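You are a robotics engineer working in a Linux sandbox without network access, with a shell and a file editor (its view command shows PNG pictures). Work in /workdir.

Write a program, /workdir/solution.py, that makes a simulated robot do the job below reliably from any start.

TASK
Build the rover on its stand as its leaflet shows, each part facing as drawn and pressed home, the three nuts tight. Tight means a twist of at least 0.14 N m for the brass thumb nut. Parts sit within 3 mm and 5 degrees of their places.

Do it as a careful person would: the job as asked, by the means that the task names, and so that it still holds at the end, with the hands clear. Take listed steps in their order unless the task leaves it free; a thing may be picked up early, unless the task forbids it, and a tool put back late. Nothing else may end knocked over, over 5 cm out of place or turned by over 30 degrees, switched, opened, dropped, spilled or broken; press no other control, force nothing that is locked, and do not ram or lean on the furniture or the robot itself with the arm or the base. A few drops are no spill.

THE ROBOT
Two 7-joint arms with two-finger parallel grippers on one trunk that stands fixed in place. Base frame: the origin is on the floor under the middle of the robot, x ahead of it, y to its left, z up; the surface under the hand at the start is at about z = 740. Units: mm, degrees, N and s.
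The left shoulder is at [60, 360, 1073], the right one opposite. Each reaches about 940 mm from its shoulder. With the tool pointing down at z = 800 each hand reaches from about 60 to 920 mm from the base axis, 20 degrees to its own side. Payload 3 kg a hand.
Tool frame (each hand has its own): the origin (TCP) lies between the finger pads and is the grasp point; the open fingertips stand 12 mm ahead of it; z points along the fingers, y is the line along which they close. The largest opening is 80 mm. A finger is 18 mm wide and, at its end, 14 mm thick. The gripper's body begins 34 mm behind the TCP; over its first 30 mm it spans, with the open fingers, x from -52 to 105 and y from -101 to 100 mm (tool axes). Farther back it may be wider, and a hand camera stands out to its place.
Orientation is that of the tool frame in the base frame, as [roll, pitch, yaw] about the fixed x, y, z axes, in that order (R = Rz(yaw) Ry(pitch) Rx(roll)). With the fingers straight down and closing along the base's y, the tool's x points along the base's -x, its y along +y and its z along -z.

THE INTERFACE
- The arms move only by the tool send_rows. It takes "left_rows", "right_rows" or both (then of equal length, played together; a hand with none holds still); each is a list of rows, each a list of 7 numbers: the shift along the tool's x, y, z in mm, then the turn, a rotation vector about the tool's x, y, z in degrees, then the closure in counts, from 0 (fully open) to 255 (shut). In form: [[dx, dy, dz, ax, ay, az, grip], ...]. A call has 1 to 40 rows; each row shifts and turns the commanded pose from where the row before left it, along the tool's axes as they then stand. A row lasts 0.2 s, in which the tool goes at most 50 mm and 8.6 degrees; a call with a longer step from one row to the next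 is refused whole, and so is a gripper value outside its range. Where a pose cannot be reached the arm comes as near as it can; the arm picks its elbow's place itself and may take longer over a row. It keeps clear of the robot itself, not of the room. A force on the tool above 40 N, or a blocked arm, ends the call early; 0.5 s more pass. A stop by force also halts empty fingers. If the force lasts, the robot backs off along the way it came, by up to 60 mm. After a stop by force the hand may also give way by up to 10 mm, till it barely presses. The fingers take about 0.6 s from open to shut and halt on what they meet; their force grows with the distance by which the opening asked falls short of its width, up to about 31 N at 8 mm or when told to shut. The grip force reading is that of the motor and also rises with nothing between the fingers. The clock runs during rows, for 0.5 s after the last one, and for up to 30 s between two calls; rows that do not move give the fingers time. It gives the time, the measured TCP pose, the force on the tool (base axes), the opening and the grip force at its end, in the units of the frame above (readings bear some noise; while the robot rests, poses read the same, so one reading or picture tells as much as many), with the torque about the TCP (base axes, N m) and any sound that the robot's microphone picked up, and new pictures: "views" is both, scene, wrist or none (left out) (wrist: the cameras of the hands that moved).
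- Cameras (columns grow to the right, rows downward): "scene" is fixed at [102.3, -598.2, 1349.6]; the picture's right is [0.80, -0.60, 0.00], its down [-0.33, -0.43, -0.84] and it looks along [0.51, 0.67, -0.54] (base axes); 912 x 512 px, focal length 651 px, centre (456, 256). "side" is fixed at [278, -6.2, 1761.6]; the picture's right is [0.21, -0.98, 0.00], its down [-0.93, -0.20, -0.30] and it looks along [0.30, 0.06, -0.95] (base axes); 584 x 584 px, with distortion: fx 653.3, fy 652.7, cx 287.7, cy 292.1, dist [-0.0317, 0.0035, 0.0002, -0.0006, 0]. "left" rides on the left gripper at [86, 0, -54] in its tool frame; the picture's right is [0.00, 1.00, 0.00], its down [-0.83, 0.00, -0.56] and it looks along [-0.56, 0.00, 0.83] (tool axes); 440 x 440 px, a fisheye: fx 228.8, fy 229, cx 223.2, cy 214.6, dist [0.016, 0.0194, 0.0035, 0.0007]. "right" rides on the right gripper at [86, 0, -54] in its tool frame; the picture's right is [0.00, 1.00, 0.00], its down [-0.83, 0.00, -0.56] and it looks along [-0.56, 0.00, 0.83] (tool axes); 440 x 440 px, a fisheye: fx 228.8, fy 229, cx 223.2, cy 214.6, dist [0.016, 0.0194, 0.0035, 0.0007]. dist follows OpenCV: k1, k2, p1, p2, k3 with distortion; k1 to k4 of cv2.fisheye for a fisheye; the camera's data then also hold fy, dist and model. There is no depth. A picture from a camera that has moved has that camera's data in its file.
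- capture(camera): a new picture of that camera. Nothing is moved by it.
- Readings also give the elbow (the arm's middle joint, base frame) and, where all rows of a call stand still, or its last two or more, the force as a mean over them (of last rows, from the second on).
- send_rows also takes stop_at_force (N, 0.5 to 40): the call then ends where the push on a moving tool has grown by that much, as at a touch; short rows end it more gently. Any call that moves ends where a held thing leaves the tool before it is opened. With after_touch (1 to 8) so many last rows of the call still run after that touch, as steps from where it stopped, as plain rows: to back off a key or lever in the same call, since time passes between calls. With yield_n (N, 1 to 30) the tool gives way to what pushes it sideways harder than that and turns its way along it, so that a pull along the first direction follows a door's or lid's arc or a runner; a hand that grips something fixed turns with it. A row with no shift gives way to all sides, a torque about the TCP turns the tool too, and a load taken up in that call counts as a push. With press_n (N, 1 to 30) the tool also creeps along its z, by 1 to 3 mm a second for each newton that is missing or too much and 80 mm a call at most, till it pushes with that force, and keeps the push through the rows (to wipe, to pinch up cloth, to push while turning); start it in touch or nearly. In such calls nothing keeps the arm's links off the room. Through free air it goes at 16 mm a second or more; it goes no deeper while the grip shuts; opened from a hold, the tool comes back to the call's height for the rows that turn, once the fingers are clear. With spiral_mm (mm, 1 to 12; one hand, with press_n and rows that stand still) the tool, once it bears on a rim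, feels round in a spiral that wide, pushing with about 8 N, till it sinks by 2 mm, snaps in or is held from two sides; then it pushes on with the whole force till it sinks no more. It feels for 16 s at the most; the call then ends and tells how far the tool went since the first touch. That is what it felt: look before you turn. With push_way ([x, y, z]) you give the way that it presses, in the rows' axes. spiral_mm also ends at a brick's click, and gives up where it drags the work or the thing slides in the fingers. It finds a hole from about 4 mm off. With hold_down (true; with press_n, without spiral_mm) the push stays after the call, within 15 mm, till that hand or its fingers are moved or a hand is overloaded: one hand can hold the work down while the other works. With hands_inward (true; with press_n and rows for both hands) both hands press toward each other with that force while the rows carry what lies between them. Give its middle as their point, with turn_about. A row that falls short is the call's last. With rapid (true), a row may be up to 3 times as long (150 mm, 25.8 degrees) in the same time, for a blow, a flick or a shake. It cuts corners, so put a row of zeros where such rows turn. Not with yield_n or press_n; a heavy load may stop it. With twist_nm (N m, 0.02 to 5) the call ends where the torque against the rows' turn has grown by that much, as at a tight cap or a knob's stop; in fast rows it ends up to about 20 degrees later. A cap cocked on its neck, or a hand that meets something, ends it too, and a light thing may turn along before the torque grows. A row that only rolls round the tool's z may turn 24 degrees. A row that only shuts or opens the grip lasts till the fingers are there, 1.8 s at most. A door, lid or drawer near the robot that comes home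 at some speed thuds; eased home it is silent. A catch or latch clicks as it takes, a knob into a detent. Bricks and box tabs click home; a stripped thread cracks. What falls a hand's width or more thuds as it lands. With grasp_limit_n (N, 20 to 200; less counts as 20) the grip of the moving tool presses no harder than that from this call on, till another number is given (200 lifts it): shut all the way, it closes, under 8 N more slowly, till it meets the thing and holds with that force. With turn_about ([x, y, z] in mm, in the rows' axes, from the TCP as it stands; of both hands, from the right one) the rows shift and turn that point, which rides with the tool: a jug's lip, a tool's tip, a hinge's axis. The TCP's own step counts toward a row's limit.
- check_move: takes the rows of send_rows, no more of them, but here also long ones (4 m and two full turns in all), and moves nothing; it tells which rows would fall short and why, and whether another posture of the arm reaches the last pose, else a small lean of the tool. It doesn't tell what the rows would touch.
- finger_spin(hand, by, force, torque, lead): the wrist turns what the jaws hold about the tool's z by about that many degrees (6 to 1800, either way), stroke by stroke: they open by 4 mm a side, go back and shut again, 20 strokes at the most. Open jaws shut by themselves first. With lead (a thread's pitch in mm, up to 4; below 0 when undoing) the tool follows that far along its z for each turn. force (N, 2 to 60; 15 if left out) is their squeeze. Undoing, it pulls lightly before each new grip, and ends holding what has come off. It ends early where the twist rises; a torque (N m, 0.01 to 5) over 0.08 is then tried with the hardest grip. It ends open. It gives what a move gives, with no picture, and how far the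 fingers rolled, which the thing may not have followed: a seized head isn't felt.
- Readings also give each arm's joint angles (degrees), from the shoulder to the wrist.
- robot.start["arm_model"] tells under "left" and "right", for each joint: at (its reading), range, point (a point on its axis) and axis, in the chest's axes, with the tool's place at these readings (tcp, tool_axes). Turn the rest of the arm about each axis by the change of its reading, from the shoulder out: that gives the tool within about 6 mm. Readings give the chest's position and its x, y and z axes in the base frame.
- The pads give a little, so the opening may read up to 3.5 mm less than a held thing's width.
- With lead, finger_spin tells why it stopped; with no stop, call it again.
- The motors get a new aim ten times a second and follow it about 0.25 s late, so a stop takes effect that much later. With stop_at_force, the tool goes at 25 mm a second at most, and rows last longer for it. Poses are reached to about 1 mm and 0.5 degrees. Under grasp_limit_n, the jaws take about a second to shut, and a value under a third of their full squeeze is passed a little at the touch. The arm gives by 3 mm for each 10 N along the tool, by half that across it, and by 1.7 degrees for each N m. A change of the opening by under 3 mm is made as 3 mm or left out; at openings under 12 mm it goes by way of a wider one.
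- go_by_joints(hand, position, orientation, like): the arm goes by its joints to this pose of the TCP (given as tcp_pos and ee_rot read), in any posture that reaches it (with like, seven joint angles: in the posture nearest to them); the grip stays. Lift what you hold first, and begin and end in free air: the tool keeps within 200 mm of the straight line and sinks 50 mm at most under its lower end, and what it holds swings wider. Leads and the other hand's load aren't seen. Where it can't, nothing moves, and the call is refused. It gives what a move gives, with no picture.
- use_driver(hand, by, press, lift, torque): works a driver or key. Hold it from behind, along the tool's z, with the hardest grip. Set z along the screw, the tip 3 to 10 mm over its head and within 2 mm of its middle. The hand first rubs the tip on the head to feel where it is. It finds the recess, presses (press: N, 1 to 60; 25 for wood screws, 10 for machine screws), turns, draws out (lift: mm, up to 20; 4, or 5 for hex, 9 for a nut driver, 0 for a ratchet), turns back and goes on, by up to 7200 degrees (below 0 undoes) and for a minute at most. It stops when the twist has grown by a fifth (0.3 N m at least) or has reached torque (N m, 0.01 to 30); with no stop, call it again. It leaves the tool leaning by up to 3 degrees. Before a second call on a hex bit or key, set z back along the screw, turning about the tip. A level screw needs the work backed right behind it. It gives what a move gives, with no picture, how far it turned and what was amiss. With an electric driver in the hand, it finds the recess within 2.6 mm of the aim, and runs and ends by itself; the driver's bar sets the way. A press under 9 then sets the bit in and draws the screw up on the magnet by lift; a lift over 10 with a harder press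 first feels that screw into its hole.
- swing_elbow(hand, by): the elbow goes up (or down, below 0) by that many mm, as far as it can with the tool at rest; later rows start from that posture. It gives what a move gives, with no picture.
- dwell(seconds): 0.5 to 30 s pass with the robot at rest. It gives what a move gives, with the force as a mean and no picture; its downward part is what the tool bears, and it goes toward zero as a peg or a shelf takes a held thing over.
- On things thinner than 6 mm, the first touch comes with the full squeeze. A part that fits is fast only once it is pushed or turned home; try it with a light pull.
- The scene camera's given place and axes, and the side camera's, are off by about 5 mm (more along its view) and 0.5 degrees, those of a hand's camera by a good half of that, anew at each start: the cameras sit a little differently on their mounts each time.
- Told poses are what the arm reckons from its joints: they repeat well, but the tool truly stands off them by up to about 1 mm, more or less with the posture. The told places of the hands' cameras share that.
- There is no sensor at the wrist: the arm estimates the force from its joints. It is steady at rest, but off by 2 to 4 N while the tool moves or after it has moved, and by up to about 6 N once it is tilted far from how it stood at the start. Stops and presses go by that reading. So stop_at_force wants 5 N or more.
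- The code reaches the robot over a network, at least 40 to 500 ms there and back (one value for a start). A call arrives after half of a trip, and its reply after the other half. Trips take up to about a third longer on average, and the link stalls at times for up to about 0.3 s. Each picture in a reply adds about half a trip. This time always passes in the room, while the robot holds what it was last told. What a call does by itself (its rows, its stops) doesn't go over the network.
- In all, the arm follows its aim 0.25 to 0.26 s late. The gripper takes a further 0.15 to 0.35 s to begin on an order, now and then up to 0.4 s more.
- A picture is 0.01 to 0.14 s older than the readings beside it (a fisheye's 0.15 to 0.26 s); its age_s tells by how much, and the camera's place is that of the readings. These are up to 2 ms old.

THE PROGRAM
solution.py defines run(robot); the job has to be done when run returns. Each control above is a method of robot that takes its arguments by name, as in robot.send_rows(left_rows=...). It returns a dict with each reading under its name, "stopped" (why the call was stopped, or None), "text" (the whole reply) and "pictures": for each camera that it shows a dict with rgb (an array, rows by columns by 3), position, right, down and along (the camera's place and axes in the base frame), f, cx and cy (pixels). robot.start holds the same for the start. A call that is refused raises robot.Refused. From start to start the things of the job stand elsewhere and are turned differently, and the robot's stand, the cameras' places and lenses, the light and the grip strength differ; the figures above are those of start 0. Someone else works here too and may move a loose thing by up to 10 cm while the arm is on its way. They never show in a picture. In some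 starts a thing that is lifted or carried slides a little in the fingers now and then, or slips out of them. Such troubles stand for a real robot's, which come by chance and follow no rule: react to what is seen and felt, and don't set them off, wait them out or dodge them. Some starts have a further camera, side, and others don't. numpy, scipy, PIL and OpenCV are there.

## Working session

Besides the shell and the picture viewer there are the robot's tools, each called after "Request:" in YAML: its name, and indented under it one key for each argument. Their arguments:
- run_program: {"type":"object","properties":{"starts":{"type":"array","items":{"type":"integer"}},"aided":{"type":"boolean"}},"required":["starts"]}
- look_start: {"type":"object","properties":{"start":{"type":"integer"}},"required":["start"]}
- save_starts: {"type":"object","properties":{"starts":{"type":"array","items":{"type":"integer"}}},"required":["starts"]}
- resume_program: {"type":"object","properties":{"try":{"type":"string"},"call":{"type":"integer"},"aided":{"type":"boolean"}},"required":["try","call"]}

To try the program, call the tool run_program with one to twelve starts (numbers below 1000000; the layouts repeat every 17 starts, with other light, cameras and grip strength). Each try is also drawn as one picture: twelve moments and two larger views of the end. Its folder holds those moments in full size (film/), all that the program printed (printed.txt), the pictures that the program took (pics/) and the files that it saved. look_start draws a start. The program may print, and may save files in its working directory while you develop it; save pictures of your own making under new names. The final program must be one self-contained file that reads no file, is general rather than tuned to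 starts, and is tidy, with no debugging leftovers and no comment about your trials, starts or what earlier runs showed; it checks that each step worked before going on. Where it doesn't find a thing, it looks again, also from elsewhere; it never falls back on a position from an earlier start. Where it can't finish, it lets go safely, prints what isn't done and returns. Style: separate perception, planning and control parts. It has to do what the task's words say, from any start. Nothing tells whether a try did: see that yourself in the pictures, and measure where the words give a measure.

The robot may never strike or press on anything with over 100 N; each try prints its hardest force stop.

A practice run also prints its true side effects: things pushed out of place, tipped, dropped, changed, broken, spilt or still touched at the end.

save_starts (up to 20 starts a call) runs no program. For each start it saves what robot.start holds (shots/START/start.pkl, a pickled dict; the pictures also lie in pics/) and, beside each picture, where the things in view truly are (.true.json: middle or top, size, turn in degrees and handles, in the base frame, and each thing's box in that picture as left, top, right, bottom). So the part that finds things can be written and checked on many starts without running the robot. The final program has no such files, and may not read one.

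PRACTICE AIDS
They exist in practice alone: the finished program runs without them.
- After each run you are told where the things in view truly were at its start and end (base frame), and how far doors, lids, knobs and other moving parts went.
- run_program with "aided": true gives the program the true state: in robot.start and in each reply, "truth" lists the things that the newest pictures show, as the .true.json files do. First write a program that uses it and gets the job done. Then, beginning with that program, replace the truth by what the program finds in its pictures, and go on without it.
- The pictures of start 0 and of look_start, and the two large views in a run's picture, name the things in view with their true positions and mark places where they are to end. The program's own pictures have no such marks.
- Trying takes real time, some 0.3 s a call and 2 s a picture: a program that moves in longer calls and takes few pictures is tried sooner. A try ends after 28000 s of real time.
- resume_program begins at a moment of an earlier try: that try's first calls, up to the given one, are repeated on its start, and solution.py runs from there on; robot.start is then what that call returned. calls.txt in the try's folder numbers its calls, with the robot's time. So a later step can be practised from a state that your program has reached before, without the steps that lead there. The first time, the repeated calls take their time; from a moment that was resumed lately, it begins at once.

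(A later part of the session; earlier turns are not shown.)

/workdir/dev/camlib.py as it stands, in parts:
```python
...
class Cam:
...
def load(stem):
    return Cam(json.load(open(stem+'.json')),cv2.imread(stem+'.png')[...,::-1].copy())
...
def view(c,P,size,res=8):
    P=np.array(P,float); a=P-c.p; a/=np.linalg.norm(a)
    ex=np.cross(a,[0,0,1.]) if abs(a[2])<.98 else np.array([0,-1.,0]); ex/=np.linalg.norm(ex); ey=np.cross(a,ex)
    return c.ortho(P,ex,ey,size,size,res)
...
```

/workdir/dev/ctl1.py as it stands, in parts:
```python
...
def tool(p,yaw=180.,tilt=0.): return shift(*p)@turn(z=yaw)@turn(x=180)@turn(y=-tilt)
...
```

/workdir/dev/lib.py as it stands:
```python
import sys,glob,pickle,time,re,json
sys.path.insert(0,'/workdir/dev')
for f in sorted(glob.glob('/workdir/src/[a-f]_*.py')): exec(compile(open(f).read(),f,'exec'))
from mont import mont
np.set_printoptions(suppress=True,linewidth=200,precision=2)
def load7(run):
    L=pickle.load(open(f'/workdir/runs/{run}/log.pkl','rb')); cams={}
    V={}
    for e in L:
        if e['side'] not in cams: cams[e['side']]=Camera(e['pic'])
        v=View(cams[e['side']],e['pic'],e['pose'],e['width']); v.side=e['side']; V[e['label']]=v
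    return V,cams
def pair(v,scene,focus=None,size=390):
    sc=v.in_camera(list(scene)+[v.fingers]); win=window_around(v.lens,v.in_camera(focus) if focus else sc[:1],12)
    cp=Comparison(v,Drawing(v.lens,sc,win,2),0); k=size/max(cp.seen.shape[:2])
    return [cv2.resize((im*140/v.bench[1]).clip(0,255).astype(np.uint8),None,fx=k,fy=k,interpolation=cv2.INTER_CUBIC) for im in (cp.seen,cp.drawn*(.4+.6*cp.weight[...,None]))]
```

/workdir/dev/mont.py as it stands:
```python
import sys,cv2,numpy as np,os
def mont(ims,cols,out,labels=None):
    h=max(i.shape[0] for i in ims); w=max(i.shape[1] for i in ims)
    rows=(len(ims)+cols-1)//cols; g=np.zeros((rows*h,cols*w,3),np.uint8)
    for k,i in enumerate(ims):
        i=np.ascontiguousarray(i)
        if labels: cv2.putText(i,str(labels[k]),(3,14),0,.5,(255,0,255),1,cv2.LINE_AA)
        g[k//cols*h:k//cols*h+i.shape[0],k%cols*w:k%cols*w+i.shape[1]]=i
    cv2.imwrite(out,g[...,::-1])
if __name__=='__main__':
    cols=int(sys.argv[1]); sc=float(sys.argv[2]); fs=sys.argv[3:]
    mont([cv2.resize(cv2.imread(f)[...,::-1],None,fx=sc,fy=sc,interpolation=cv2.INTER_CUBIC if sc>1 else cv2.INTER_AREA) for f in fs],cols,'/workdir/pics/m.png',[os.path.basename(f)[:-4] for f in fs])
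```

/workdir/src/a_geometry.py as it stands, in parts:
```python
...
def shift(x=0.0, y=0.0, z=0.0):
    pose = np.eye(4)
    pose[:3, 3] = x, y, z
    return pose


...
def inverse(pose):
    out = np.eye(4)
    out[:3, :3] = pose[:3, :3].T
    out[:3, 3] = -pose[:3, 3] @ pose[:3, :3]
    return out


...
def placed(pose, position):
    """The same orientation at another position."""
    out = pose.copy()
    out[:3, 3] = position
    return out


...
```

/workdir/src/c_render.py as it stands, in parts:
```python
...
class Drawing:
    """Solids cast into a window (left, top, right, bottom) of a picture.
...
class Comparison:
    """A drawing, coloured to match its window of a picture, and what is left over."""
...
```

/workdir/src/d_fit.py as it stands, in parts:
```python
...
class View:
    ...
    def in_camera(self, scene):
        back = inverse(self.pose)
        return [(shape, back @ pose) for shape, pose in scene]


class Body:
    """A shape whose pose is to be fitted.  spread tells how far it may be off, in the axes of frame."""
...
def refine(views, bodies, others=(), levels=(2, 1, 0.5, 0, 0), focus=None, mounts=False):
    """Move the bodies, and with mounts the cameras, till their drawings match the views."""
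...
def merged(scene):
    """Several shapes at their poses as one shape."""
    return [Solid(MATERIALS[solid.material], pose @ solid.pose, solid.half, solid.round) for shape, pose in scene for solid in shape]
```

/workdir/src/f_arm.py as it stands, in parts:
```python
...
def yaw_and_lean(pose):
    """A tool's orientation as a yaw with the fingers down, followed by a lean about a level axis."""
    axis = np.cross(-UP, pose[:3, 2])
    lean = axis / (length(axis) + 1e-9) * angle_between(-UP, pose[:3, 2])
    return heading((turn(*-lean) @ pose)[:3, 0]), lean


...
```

View /workdir/pics/m.png

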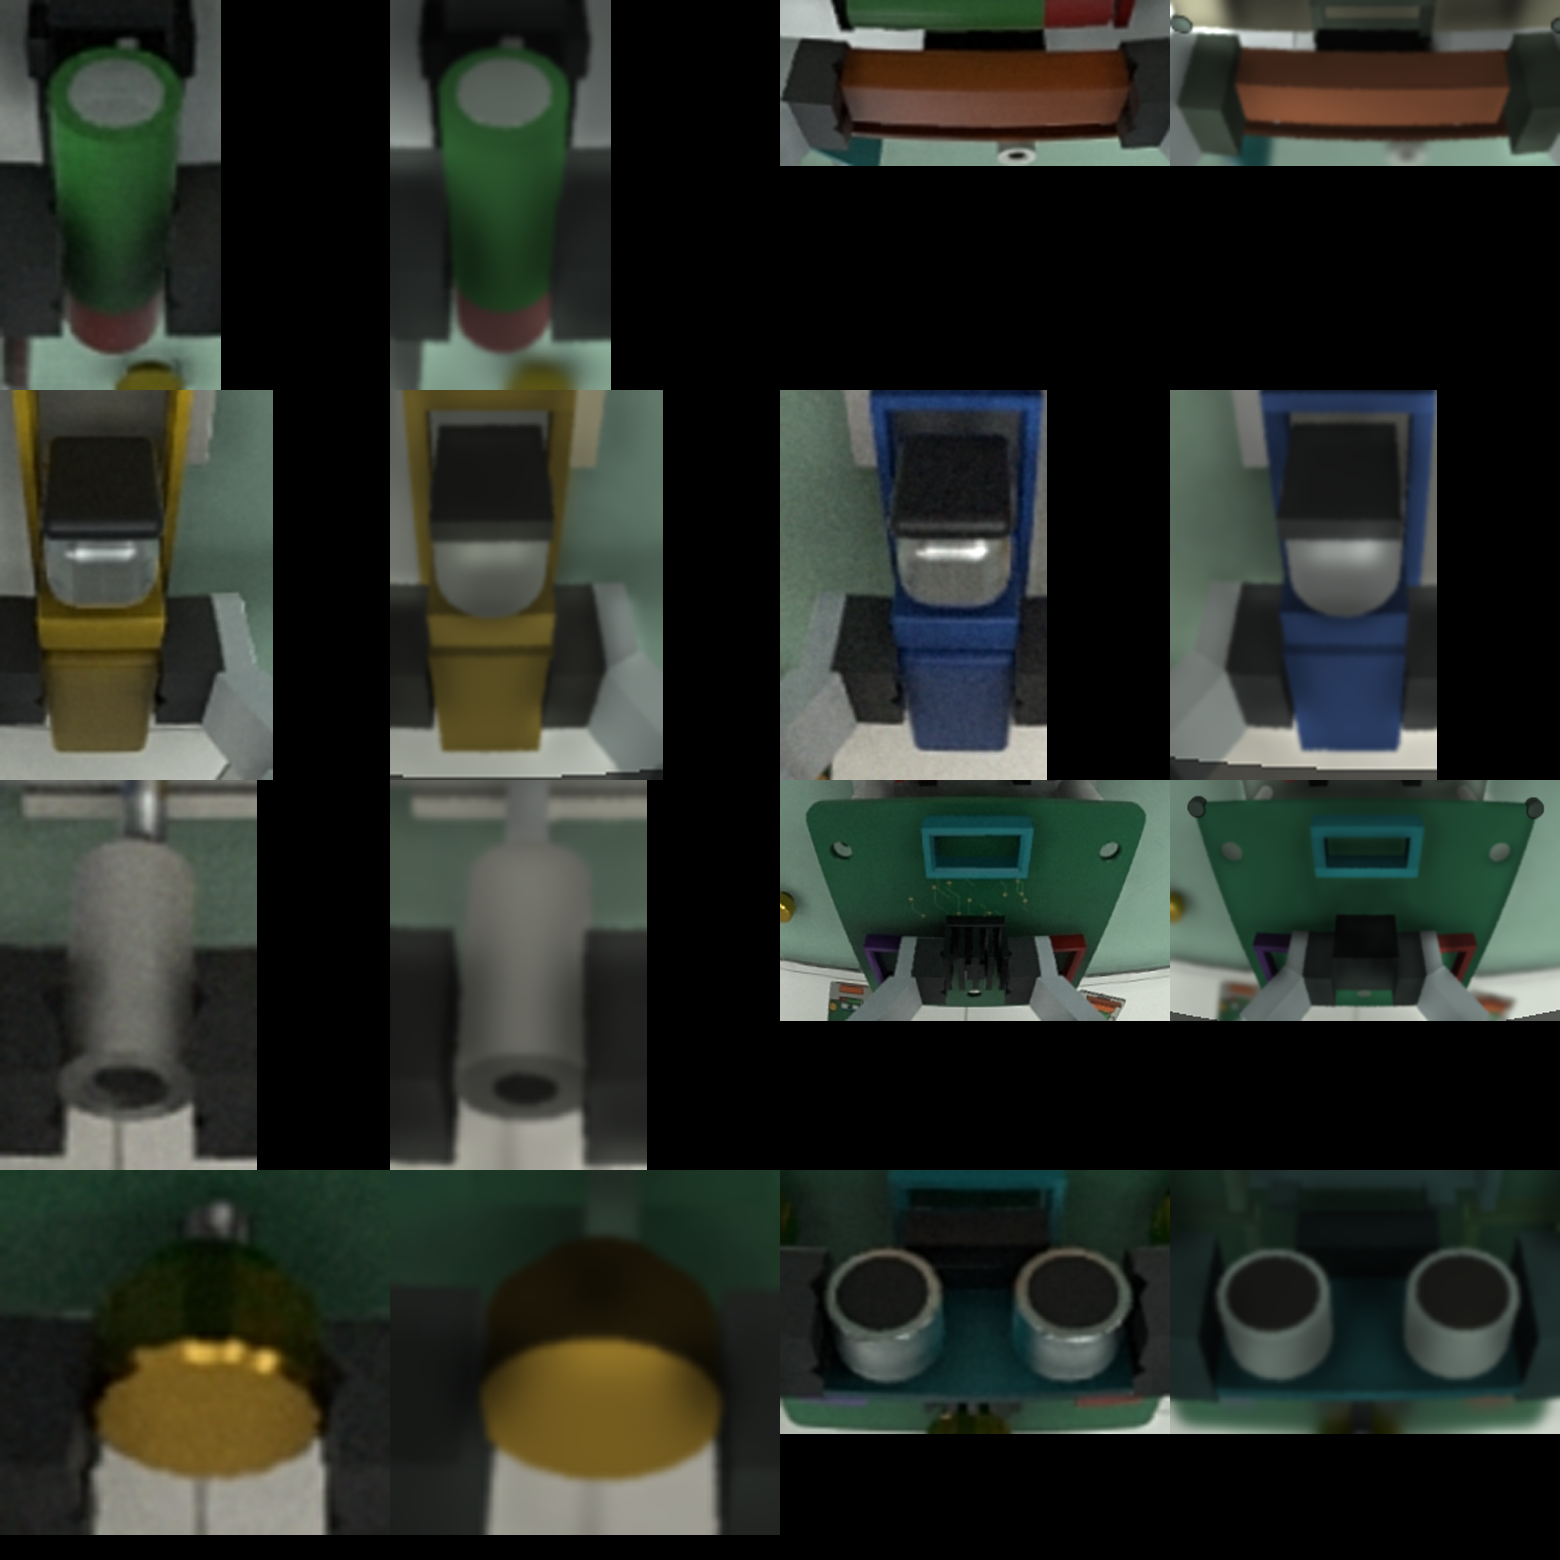

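```bash
cd /workdir && for r in 0 17; do sed -E "s/'stops so far[^']*',? ?//; s/\"stopped in row[^\"]*\"//; s/stopped in row ([0-9]+) [^|]*changed[^|]*/row\1 /; s/stop=None //; s/\| \[\]//" runs/007_start$r/printed.txt | grep -A7 '== 2 \|== 14' | cut -c1-190; done; cat > /tmp/t.py <<'E'
exec(open('/workdir/dev/lib.py').read())
for r in (0,17):
  V,cams=load7(f'007_start{r}')
  for k in V:
    if 'bumper' in k or 'radio' in k: print(k,V[k].tool[:3,3],np.hstack(yaw_and_lean(V[k].tool)))
E
python /tmp/t.py
```

```text
== 2 bumper left
  at pick: t=73 off=[0.3 0.9 0.2] F=[3.4 8.5 2.2] T=[-0.59  0.2  -0.03] w=72.0 g=0.1 | ["left joints allow a turn about the tool's z of: [220.0, -160.0]"]
  shut: t=75 off=[0.1 0.9 0.2] F=[2.1 7.3 2.6] T=[-0.48  0.13 -0.05] w=55.2 g=31.1 | ["left joints allow a turn about the tool's z of: [220.0, -160.0]"]
  hover: t=85 off=[ 0.5 -0.7 12.7] F=[-5.3  0.8 21.9] T=[0.24 0.07 0.32] w=55.2 g=31.0 | ["left joints allow a turn about the tool's z of: [90.0, -300.0]"]
  down: t=86 off=[ 0.6  0.3 12.8] F=[-0.6 -1.7  0.7] T=[ 0.2  -0.06  0.26] w=55.2 g=31.0 stop=row3 | ["left joints allow a turn about the tool's z of: [90.0, -300.0]", ]
  spiral: t=95 off=[-6.2 -0.6  6.9] F=[-0.9 -0.4  2.5] T=[ 0.15 -0.03  0.18] w=55.2 g=30.6 stop=stopped in row 3 (left hand): it sank and bears again, or is held from two sides; the commande
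  press: t=97 off=[-6.  -0.7  5.8] F=[-10.    5.9  26.2] T=[0.27 0.08 0.2 ] w=55.2 g=31.0 | ["left joints allow a turn about the tool's z of: [90.0, -300.0]", 'heard: snap']
  open: t=100 off=[-6.2 -0.4  5.8] F=[-0.7 -0.6 -0.5] T=[ 0.22 -0.15  0.18] w=60.2 g=0.1 | ["left joints allow a turn about the tool's z of: [90.0, -300.0]"]
--
== 14 radio right
  at pick: t=1029 off=[ 0.1 -0.5  0.1] F=[-0.2 -2.5  0.8] T=[ 0.04 -0.21 -0.46] w=50.1 g=0.0 | ["right joints allow a turn about the tool's z of: [60.0, -340.0]", ]
  shut: t=1030 off=[ 0.1 -0.4  0.1] F=[-0.6 -2.7  0.3] T=[ 0.11 -0.09 -0.32] w=33.3 g=30.2 | ["right joints allow a turn about the tool's z of: [60.0, -340.0]", ]
  hover: t=1041 off=[ 0.1  0.3 10. ] F=[0.  6.2 5.3] T=[ 0.   -0.21 -0.1 ] w=32.8 g=31.0 | ["right joints allow a turn about the tool's z of: [200.0, -160.0]", ]
  down: t=1043 off=[-0.1 -0.1  8.6] F=[1.4 3.5 1.1] T=[-0.02 -0.12 -0.06] w=32.8 g=31.4 stop=row3 | ["right joints allow a turn about the tool's z of: [200.0, -170.0]", ]
  spiral: t=1049 off=[0.1 1.2 7.9] F=[0.2 1.2 0.2] T=[ 0.16 -0.07 -0.14] w=32.8 g=30.4 stop=stopped in row 3 (right hand): it sank and bears again, or is held from two sides; the commanded p
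  press: t=1051 off=[0.4 1.4 3.1] F=[-12.6  -5.   25.7] T=[0.   0.06 0.01] w=32.8 g=31.1 | ["right joints allow a turn about the tool's z of: [200.0, -170.0]", 'heard: snap', ]
  open: t=1054 off=[0.2 1.4 3.4] F=[-0.1  1.  -0.2] T=[ 0.13 -0.11  0.03] w=38.9 g=0.1 | ["right joints allow a turn about the tool's z of: [200.0, -170.0]", ]
== 2 bumper left
  at pick: t=93 off=[1.1 2.6 1. ] F=[ 4.4 16.7  6.9] T=[-1.53  0.66 -0.31] w=71.0 g=0.0 | ["left joints allow a turn about the tool's z of: [220.0, -160.0]", ]
  shut: t=95 off=[0.9 2.7 1.1] F=[ 3.2 16.8  6.6] T=[-1.59  0.47 -0.43] w=55.1 g=33.3 | ["left joints allow a turn about the tool's z of: [220.0, -160.0]", ]
  hover: t=106 off=[ 1.2 -0.4 15.1] F=[-4.8  4.7 22.7] T=[0.11 0.16 0.  ] w=55.1 g=33.1 | ["left joints allow a turn about the tool's z of: [90.0, -300.0]", ]
  down: t=108 off=[ 2.6 -0.2 13.6] F=[-0.6  2.5 -1. ] T=[-0.25 -0.02  0.02] w=55.1 g=32.6 stop=row4 | ["left joints allow a turn about the tool's z of: [90.0, -300.0]", ]
  spiral: t=120 off=[5.2 1.4 9.5] F=[-1.9  3.   1.4] T=[-0.27 -0.2  -0.11] w=55.1 g=33.0 stop=stopped in row 3 (left hand): it sank and bears again, or is held from two sides; the commanded 
  press: t=123 off=[6.5 1.3 9.5] F=[-12.1  11.5  24.6] T=[-0.19 -0.31 -0.17] w=55.1 g=32.7 | ["left joints allow a turn about the tool's z of: [90.0, -300.0]", ]
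  open: t=126 off=[7.  1.1 9.8] F=[-1.3  2.7 -1.5] T=[-0.29 -0.18 -0.06] w=61.1 g=0.0 | ["left joints allow a turn about the tool's z of: [90.0, -300.0]", ]
--
== 14 radio right
  at pick: t=1140 off=[-0.1 -0.3 -0.3] F=[ 1.4 -5.5 -0.5] T=[ 0.11  0.13 -0.29] w=49.9 g=0.2 | ["right joints allow a turn about the tool's z of: [60.0, -340.0]", ]
  shut: t=1142 off=[-0.3 -0.1 -0.2] F=[-0.5 -5.9  0.3] T=[ 0.1   0.   -0.32] w=33.0 g=32.7 | ["right joints allow a turn about the tool's z of: [60.0, -340.0]", ]
  hover: t=1151 off=[ 0.1 -0.2  9.4] F=[ 0.8 -1.3  1.4] T=[-0.01  0.11 -0.06] w=33.0 g=32.7 | ["right joints allow a turn about the tool's z of: [200.0, -160.0]", ]
  down: t=1153 off=[ 0.4 -0.2  8.5] F=[ 0.  -0.4  0. ] T=[-0.12  0.04 -0.13] w=33.0 g=33.4 stop=row2 | ["right joints allow a turn about the tool's z of: [200.0, -170.0]", ]
  spiral: t=1156 off=[-1.  -0.1  0.3] F=[-0.6 -1.5  2.9] T=[ 0.01  0.05 -0.08] w=33.0 g=32.8 stop=stopped in row 3 (right hand): it sank and bears again, or is held from two sides; the comma
  press: t=1159 off=[-0.7  0.1  0. ] F=[-11.2  -8.2  25.4] T=[-0.03  0.24 -0.03] w=33.0 g=33.3 | ["right joints allow a turn about the tool's z of: [200.0, -170.0]", ]
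  open: t=1162 off=[-0.8  0.1  0.3] F=[ 0.3 -1.5  0.7] T=[ 0.02  0.   -0.06] w=39.0 g=0.0 | ["right joints allow a turn about the tool's z of: [200.0, -170.0]", ]
2 bumper before [710.1 152.7 804. ] [145.8   -0.06  -0.08   0.  ]
2 bumper gripped [710.2 153.7 759.2] [146.1   -0.39  -0.22   0.  ]
2 bumper hover [613.8  29.4 801.7] [-0.1  0.1 -0.   0. ]
2 bumper pressed [607.3  29.4 794.8] [-0.   0.3  1.5 -0. ]
2 bumper after [606.7  29.6 832.9] [ 0.1  0.2  1.5 -0. ]
14 radio before [574.  -77.5 801. ] [115.2   -0.04   0.09   0.  ]
14 radio gripped [574.1 -77.4 756.1] [114.9    0.05   0.13  -0.  ]
14 radio hover [708.9  -2.6 826.2] [-90.    0.2  -0.    0. ]
14 radio pressed [709.2  -1.5 819.3] [-90.   -0.2   0.3   0. ]
14 radio after [709.   -1.3 854. ] [-90.   -0.3   0.4   0. ]
2 bumper before [710.1 152.6 804.6] [145.8   -0.06  -0.08   0.  ]
2 bumper gripped [711.  155.5 760.1] [146.    -0.36   0.     0.  ]
2 bumper hover [614.5  29.7 804.1] [ 0.2 -0.   0.1  0. ]
2 bumper pressed [619.8  31.4 798.5] [ 0.85 -2.46 -2.34  0.  ]
2 bumper after [620.2  30.2 836.2] [ 0.86 -2.47 -1.84  0.  ]
14 radio before [574.3 -77.  801.3] [115.     0.23   0.22  -0.  ]
14 radio gripped [573.7 -77.1 755.8] [114.7    0.5    0.34  -0.  ]
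14 radio hover [708.9  -3.1 825.6] [-89.9   0.1  -0.1   0. ]
14 radio pressed [708.1  -2.8 816.2] [-89.9   0.4  -0.5   0. ]
14 radio after [707.9  -2.8 852.7] [-89.8   0.2  -0.2   0. ]
```

```bash
cd /workdir && cat > /tmp/t.py <<'E'
exec(open('/workdir/dev/lib.py').read())
V,cams=load7('007_start0')
cams['left'].mount=np.array([-1.5,-1.4,0.8,-.15,-.15,-.03]); cams['right'].mount=np.array([4.5,-2.6,0.8,.02,.25,-.11])
CH=shift(680.8,30.05,770); ims=[]
asm=merged([(SHAPES['chassis'],np.eye(4)),(SHAPES['battery'],shift(-8,0,2.1)),(SHAPES['battery'],shift(-40,0,2.1))])
for k in('hover','pressed','after'):
    v=V['2 bumper '+k]
    B=[Body(asm,CH,(3,3,3,3,3,3)),Body(SHAPES['bumper'],placed(np.eye(4),v.tool[:3,3]+(-1.5,0,-19)) if k!='after' else CH@shift(-68,0,0),(3,3,3,3,5,3))]
    refine([v],B,levels=(4,3,3,2,2,1,1,0,0,0)); print(k,six(B[0].pose),six(inverse(CH)@B[1].pose))
    ims+=[v.image.astype(np.uint8)]+pair(v,[(b.shape,b.pose) for b in B],size=440)[1:]
v=V['2 bumper before']; ims+=[v.image.astype(np.uint8),V['2 bumper gripped'].image.astype(np.uint8)]
mont(ims,4,'/workdir/pics/m.png')
E
python /tmp/t.py
```

```text
hover [679.96  30.68 771.17   0.79  -0.41   0.29] [-68.91  -1.98  12.66  -1.39   1.81   0.87]
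pressed [679.57  30.29 771.18  -0.22  -1.1    0.37] [-73.26   1.23   7.35  -2.17   1.27   3.8 ]
after [678.06  30.56 771.96  -0.11   1.26   0.37] [-68.56   0.88   0.02   1.69   9.94   1.46]
```

View /workdir/pics/m.png

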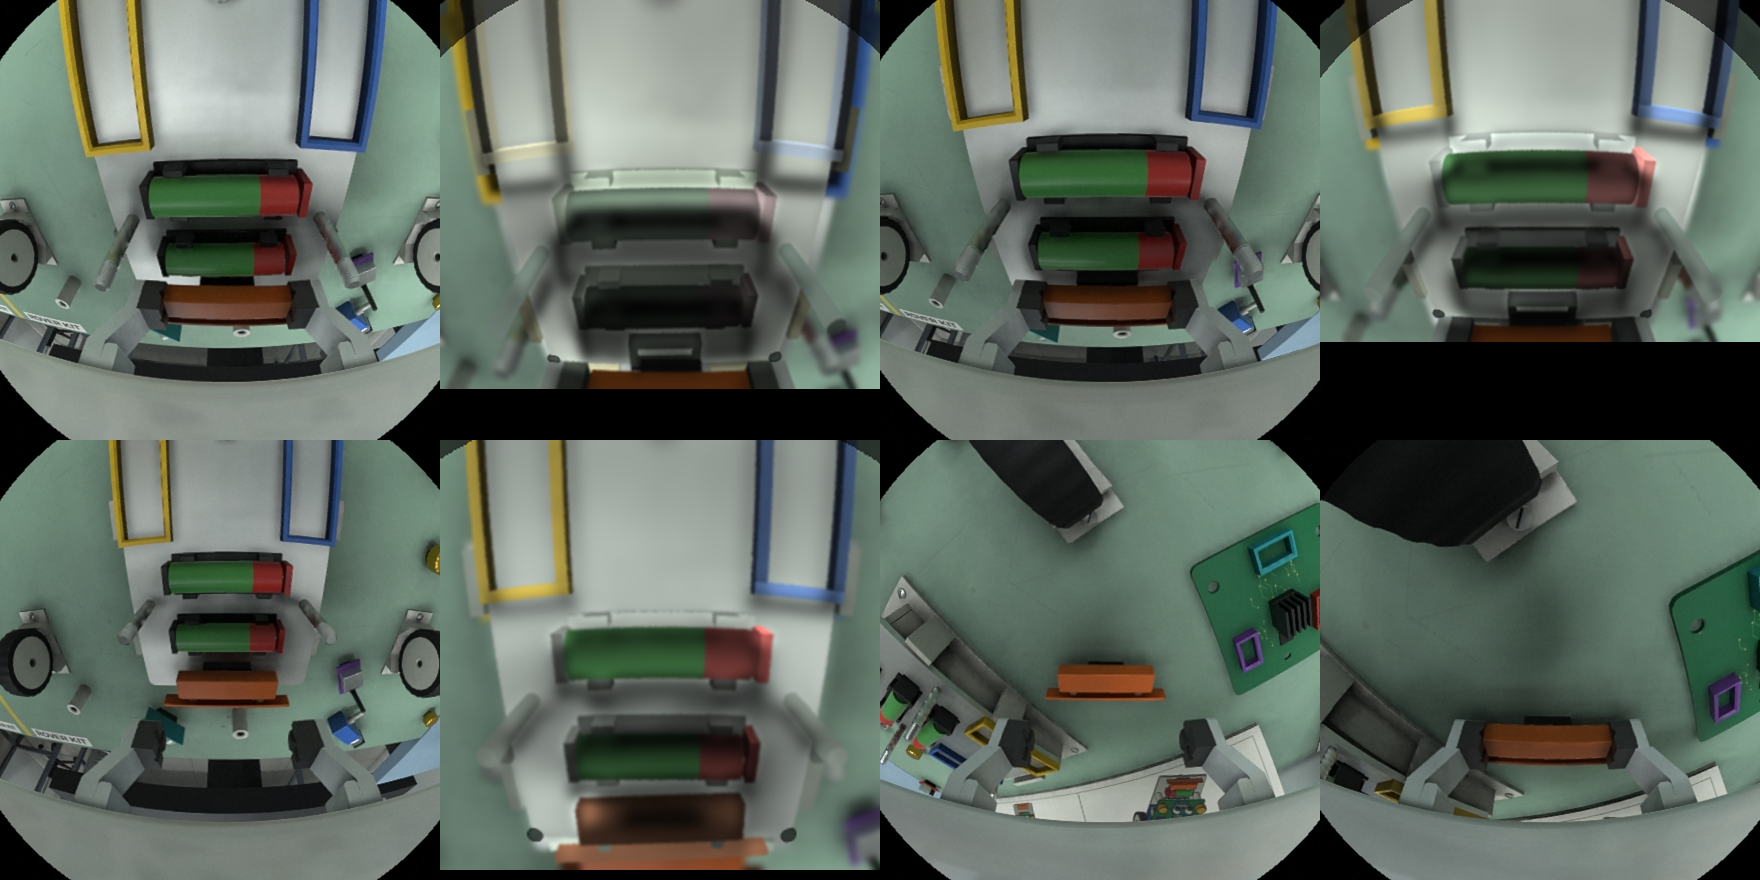

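```bash
cd /workdir && cat > /tmp/t.py <<'E'
exec(open('/workdir/dev/lib.py').read())
ims=[]
for r in (0,17):
  V,cams=load7(f'007_start{r}')
  for k in('gripped','hover','pressed'):
    v=V['2 bumper '+k]; print(v.bench); im=(255*(v.image[235:345,140:306]/255)**.5).astype(np.uint8)
    ims.append(cv2.resize(im,None,fx=3.2,fy=3.2,interpolation=cv2.INTER_CUBIC))
V,cams=load7('007_start0')
import camlib
L=pickle.load(open('/workdir/runs/007_start0/log.pkl','rb'))
for e in L:
    p=dict(e['pic']); p['model']='fisheye'; c=camlib.Cam(p)
    if e['label'] in('14 radio after','right wheel before','left wheel before'): ims.append((255*(camlib.view(c,[612,30,778],70,6)/255)**.6).astype(np.uint8))
mont(ims,3,'/workdir/pics/m.png')
E
python /tmp/t.py
```

```text
[ 88.04 109.    96.18]
[119.7  147.   130.45]
[ 97.5  120.   106.45]
[81.1  98.   80.18]
[ 94.6 114.   94. ]
[ 95.32 115.    94.71]
```

View /workdir/pics/m.png

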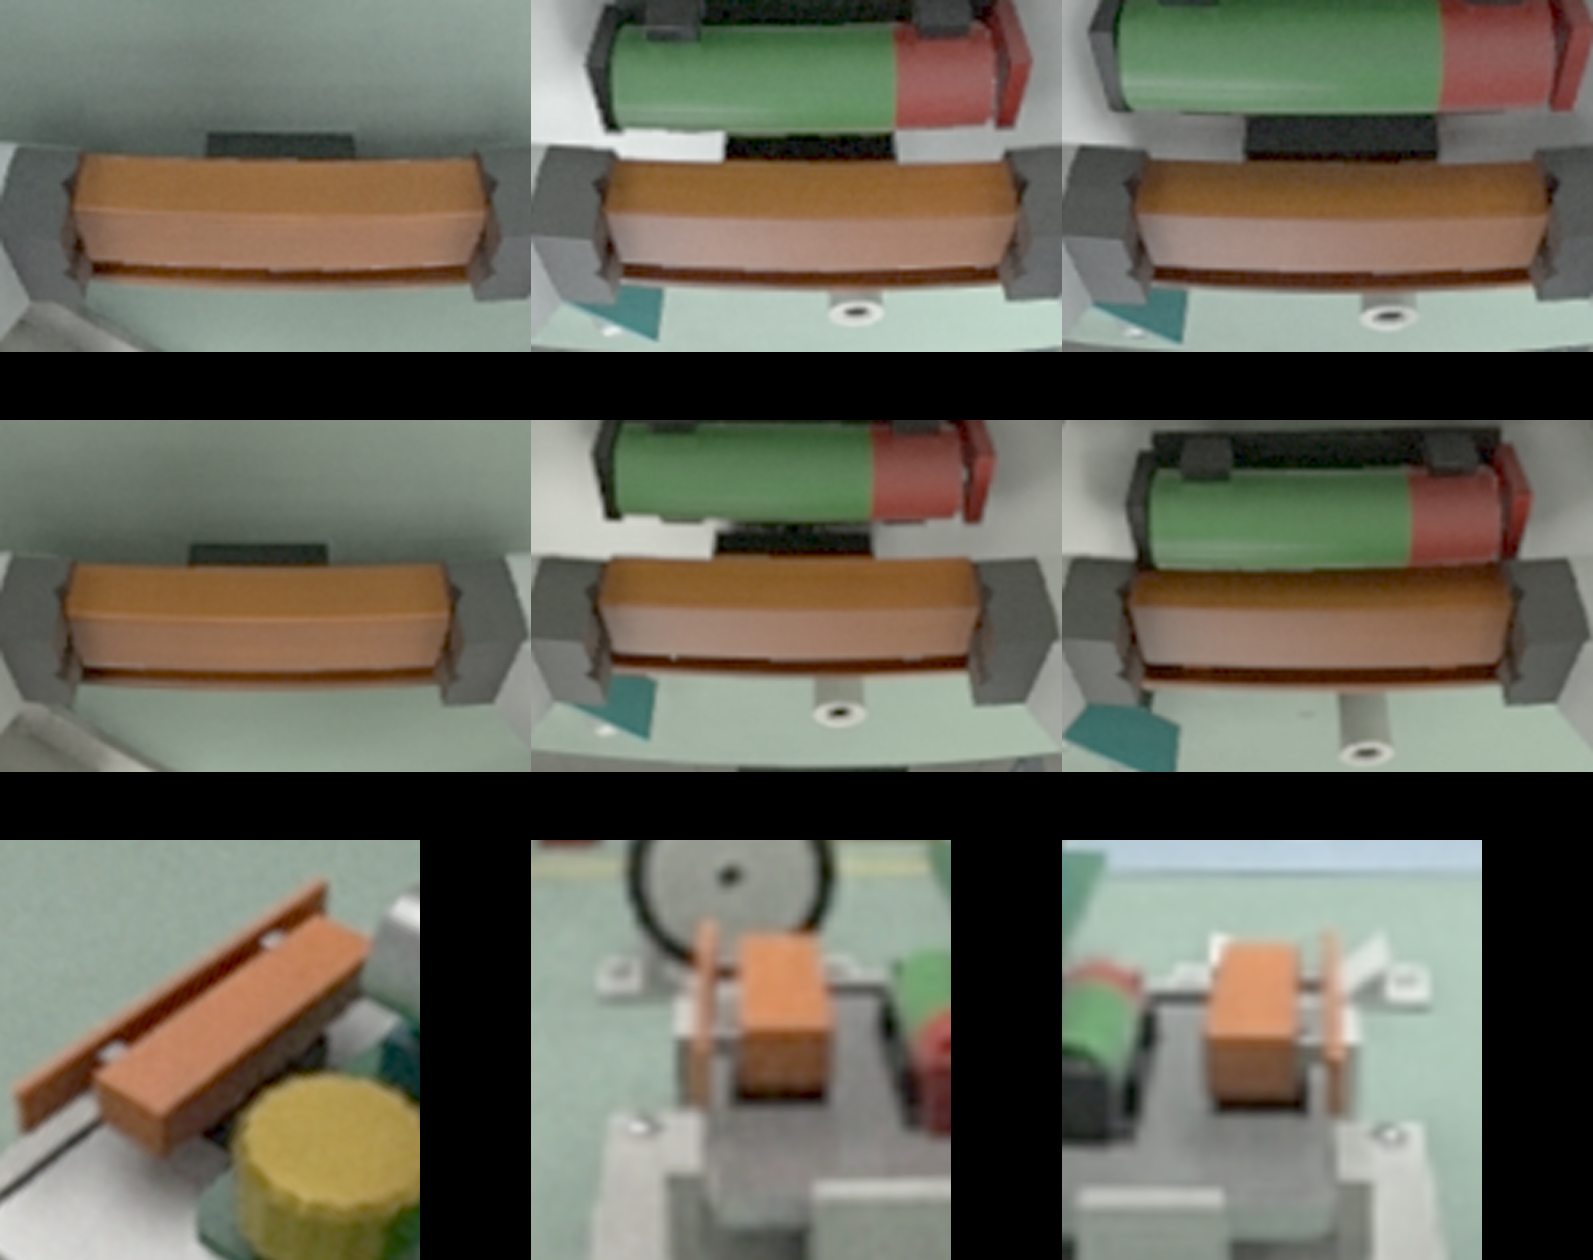

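```bash
cd /workdir && cat > /tmp/t.py <<'E'
exec(open('/workdir/dev/lib.py').read())
CH=shift(680.8,30.05,770); ims=[]
asm=merged([(SHAPES['chassis'],np.eye(4)),(SHAPES['battery'],shift(-8,0,2.1)),(SHAPES['battery'],shift(-40,0,2.1))])
for r in (0,17):
  V,cams=load7(f'007_start{r}')
  if r==0: cams['left'].mount=np.array([-1.5,-1.4,0.8,-.15,-.15,-.03]); cams['right'].mount=np.array([4.5,-2.6,0.8,.02,.25,-.11])
  for k in('1 battery after','2 bumper hover','2 bumper pressed','2 bumper after','3 yellow motor hover','3 yellow motor after'):
    v=V[k]; best=None
    for dx in(0,-8,-16):
        B=[Body(asm,CH@shift(dx),(5,3,3,3,3,3))]
        refine([v],B,levels=(4,3,3,2,2,1,1,1)); sc=v.in_camera([(asm,B[0].pose),v.fingers]); cp=Comparison(v,Drawing(v.lens,sc,(60,20,380,280),1),1,False)
        e=(cp.error**2).mean()
        if best is None or e<best[0]: best=e,B[0].pose
    print(r,k,round(best[0],4),six(inverse(CH)@best[1]))
    if r==0 and 'bumper' in k or k=='3 yellow motor hover' and r==0: ims+=pair(v,[(asm,best[1])],size=390)
mont(ims,4,'/workdir/pics/m.png')
E
python /tmp/t.py
```

```text
0 1 battery after 0.0072 [-7.74  0.57  2.22 -0.21  2.26  0.09]
0 2 bumper hover 0.0325 [-10.9    0.57   5.84  -0.03  -0.94   0.88]
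0 2 bumper pressed 0.0313 [-7.27  0.    2.66  0.01  1.73  0.59]
0 2 bumper after 0.0212 [-7.49  0.35  2.25  0.16  1.6   0.47]
0 3 yellow motor hover 0.0328 [-7.04  0.05  2.6  -0.44  2.5   0.43]
0 3 yellow motor after 0.0203 [ 0.22 -0.2  -0.26 -0.15  0.08 -0.04]
17 1 battery after 0.0088 [-5.63 -3.58  0.08  0.46  2.66 -0.77]
17 2 bumper hover 0.0265 [-15.89   0.75  -0.85  -0.     1.74  -0.21]
17 2 bumper pressed 0.0282 [-14.25   0.92  -1.06   0.06   2.18   0.14]
17 2 bumper after 0.0204 [-13.38   1.26  -0.97  -0.02   1.8    0.19]
17 3 yellow motor hover 0.0366 [-4.1  -1.14 -1.19 -0.3   2.7  -0.06]
17 3 yellow motor after 0.0286 [ 3.54 -0.96 -2.6   0.04  1.24 -0.8 ]
```

View /workdir/pics/m.png

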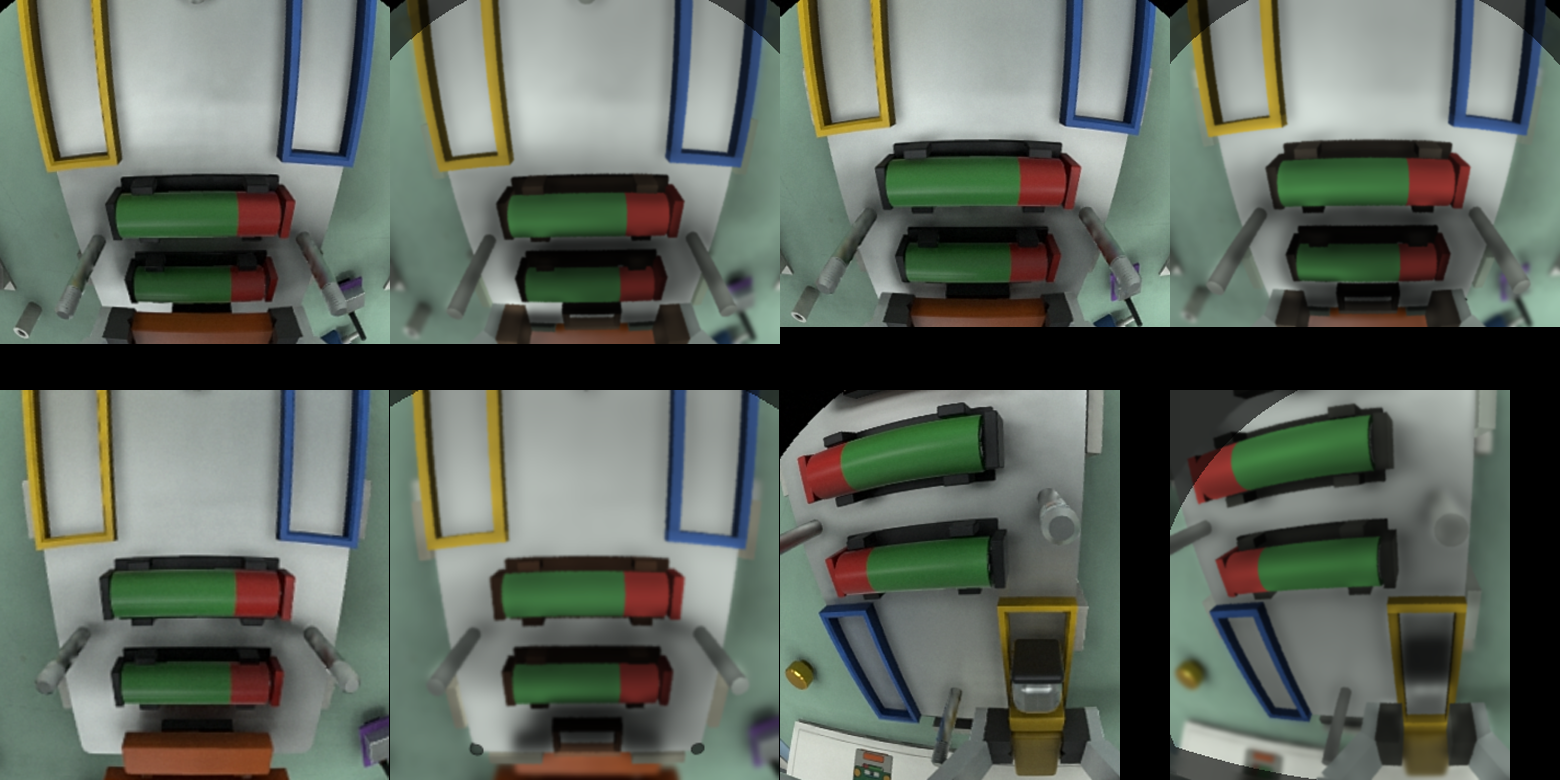

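```bash
cd /workdir && for r in 0 17; do sed -E "s/\"(left|right) joints allow[^\"]*\",? ?//;s/'stops so far[^']*',? ?//; s/\"stopped in row[^\"]*\"//; s/stopped in row ([0-9]+) [^|]*changed[^|]*/row\1 /; s/stop=None //; s/\| \[\]//" runs/007_start$r/printed.txt | grep '==\|press:\|open:' | head -12 | cut -c1-150; done; cat > /tmp/t.py <<'E'
exec(open('/workdir/dev/lib.py').read())
CH=shift(680.8,30.05,770); ims=[]
asm=merged([(SHAPES['chassis'],np.eye(4)),(SHAPES['battery'],shift(-8,0,2.1))])
V,cams=load7(f'007_start0')
cams['left'].mount=np.array([-1.5,-1.4,0.8,-.15,-.15,-.03]); cams['right'].mount=np.array([4.5,-2.6,0.8,.02,.25,-.11])
for k in('0 battery hover','0 battery pressed','0 battery after','1 battery hover','1 battery pressed','1 battery after'):
    v=V[k]; B=[Body(asm if k[0]=='1' else SHAPES['chassis'],CH,(5,3,3,3,3,3))]
    refine([v],B,levels=(5,4,4,3,3,2,2,1,1,1)); print(k,six(inverse(CH)@B[0].pose),v.tool[:3,3]); ims.append((255*(v.image/255)**.7).astype(np.uint8))
mont(ims,3,'/workdir/pics/m.png')
E
python /tmp/t.py
```

```text
== 0 battery left
  press: t=30 off=[ 0.4 -0.7 -2.2] F=[-11.7   5.7  25.6] T=[0.03 0.09 0.26] w=12.9 g=31.0 | ['heard: snap']
  open: t=33 off=[ 0.2 -0.4 -2. ] F=[ 0.2 -0.7  0. ] T=[-0.03  0.04  0.24] w=18.8 g=0.1 
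== 1 battery left
  press: t=58 off=[ 0.1 -0.7 -2.2] F=[-10.8   6.1  24.4] T=[-0.02 -0.02  0.36] w=12.9 g=30.6 | ['heard: snap']
  open: t=61 off=[ 0.8 -0.4 -1.9] F=[ 1.7 -1.1  0.4] T=[ 0.14 -0.08  0.26] w=18.2 g=0.1 
== 2 bumper left
  press: t=97 off=[-6.  -0.7  5.8] F=[-10.    5.9  26.2] T=[0.27 0.08 0.2 ] w=55.2 g=31.0 | ['heard: snap']
  open: t=100 off=[-6.2 -0.4  5.8] F=[-0.7 -0.6 -0.5] T=[ 0.22 -0.15  0.18] w=60.2 g=0.1 
== 3 yellow motor left
  press: t=137 off=[-0.5  0.4 -0.4] F=[-12.7   5.3  25.8] T=[ 0.08 -0.13  0.35] w=18.5 g=31.1 
  open: t=139 off=[-0.6  0.5 -0.4] F=[-0.4 -0.1  0.2] T=[ 0.   -0.26  0.33] w=23.5 g=0.1 
== 0 battery left
  press: t=40 off=[ 0.2  0.8 -2.3] F=[-2.3  2.3  2.1] T=[-0.25 -0.1  -0.05] w=12.7 g=33.3 stop=stopped in row 4 (left hand): the force on the tool pas
  open: t=43 off=[ 1.1  0.6 -2.5] F=[-1.4  2.1  1.1] T=[-0.25 -0.1  -0.18] w=18.7 g=0.1 
== 1 battery left
  press: t=76 off=[ 0.3 -0.2  0.2] F=[-11.9   9.7  27.2] T=[-0.19  0.22 -0.02] w=12.5 g=33.0 | ['heard: snap', ]
  open: t=79 off=[ 0.9 -0.2  0.7] F=[ 1.6  2.  -0.1] T=[-0.35  0.07  0.09] w=18.2 g=0.0 
== 2 bumper left
  press: t=123 off=[6.5 1.3 9.5] F=[-12.1  11.5  24.6] T=[-0.19 -0.31 -0.17] w=55.1 g=32.7 
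  open: t=126 off=[7.  1.1 9.8] F=[-1.3  2.7 -1.5] T=[-0.29 -0.18 -0.06] w=61.1 g=0.0 
== 3 yellow motor left
  press: t=178 off=[-0.6 -0.6 -0.1] F=[-10.2   5.9  26.4] T=[ 0.17  0.27 -0.07] w=18.5 g=33.5 
  open: t=182 off=[-0.5 -0.6 -0.1] F=[-1.9  1.3 -0.1] T=[-0.09 -0.22 -0.07] w=23.4 g=0.1 
0 battery hover [-0.35  0.12 -0.02  0.04 -0.1   0.14] [672.4  29.7 797.9]
0 battery pressed [ 0.14 -0.14  0.04 -0.12 -0.04  0.06] [673.2  29.4 784.4]
0 battery after [-0.22 -0.24 -0.1   0.01 -0.05  0.1 ] [673.   30.2 820.8]
1 battery hover [-0.15  0.07 -0.01  0.02  0.11 -0.08] [640.6  29.8 798.2]
1 battery pressed [ 0.1   0.15  0.02 -0.12  0.15 -0.15] [640.9  29.4 784.4]
1 battery after [-7.5   0.65  2.21 -0.22  2.62 -0.26] [641.3  30.2 822.7]
```

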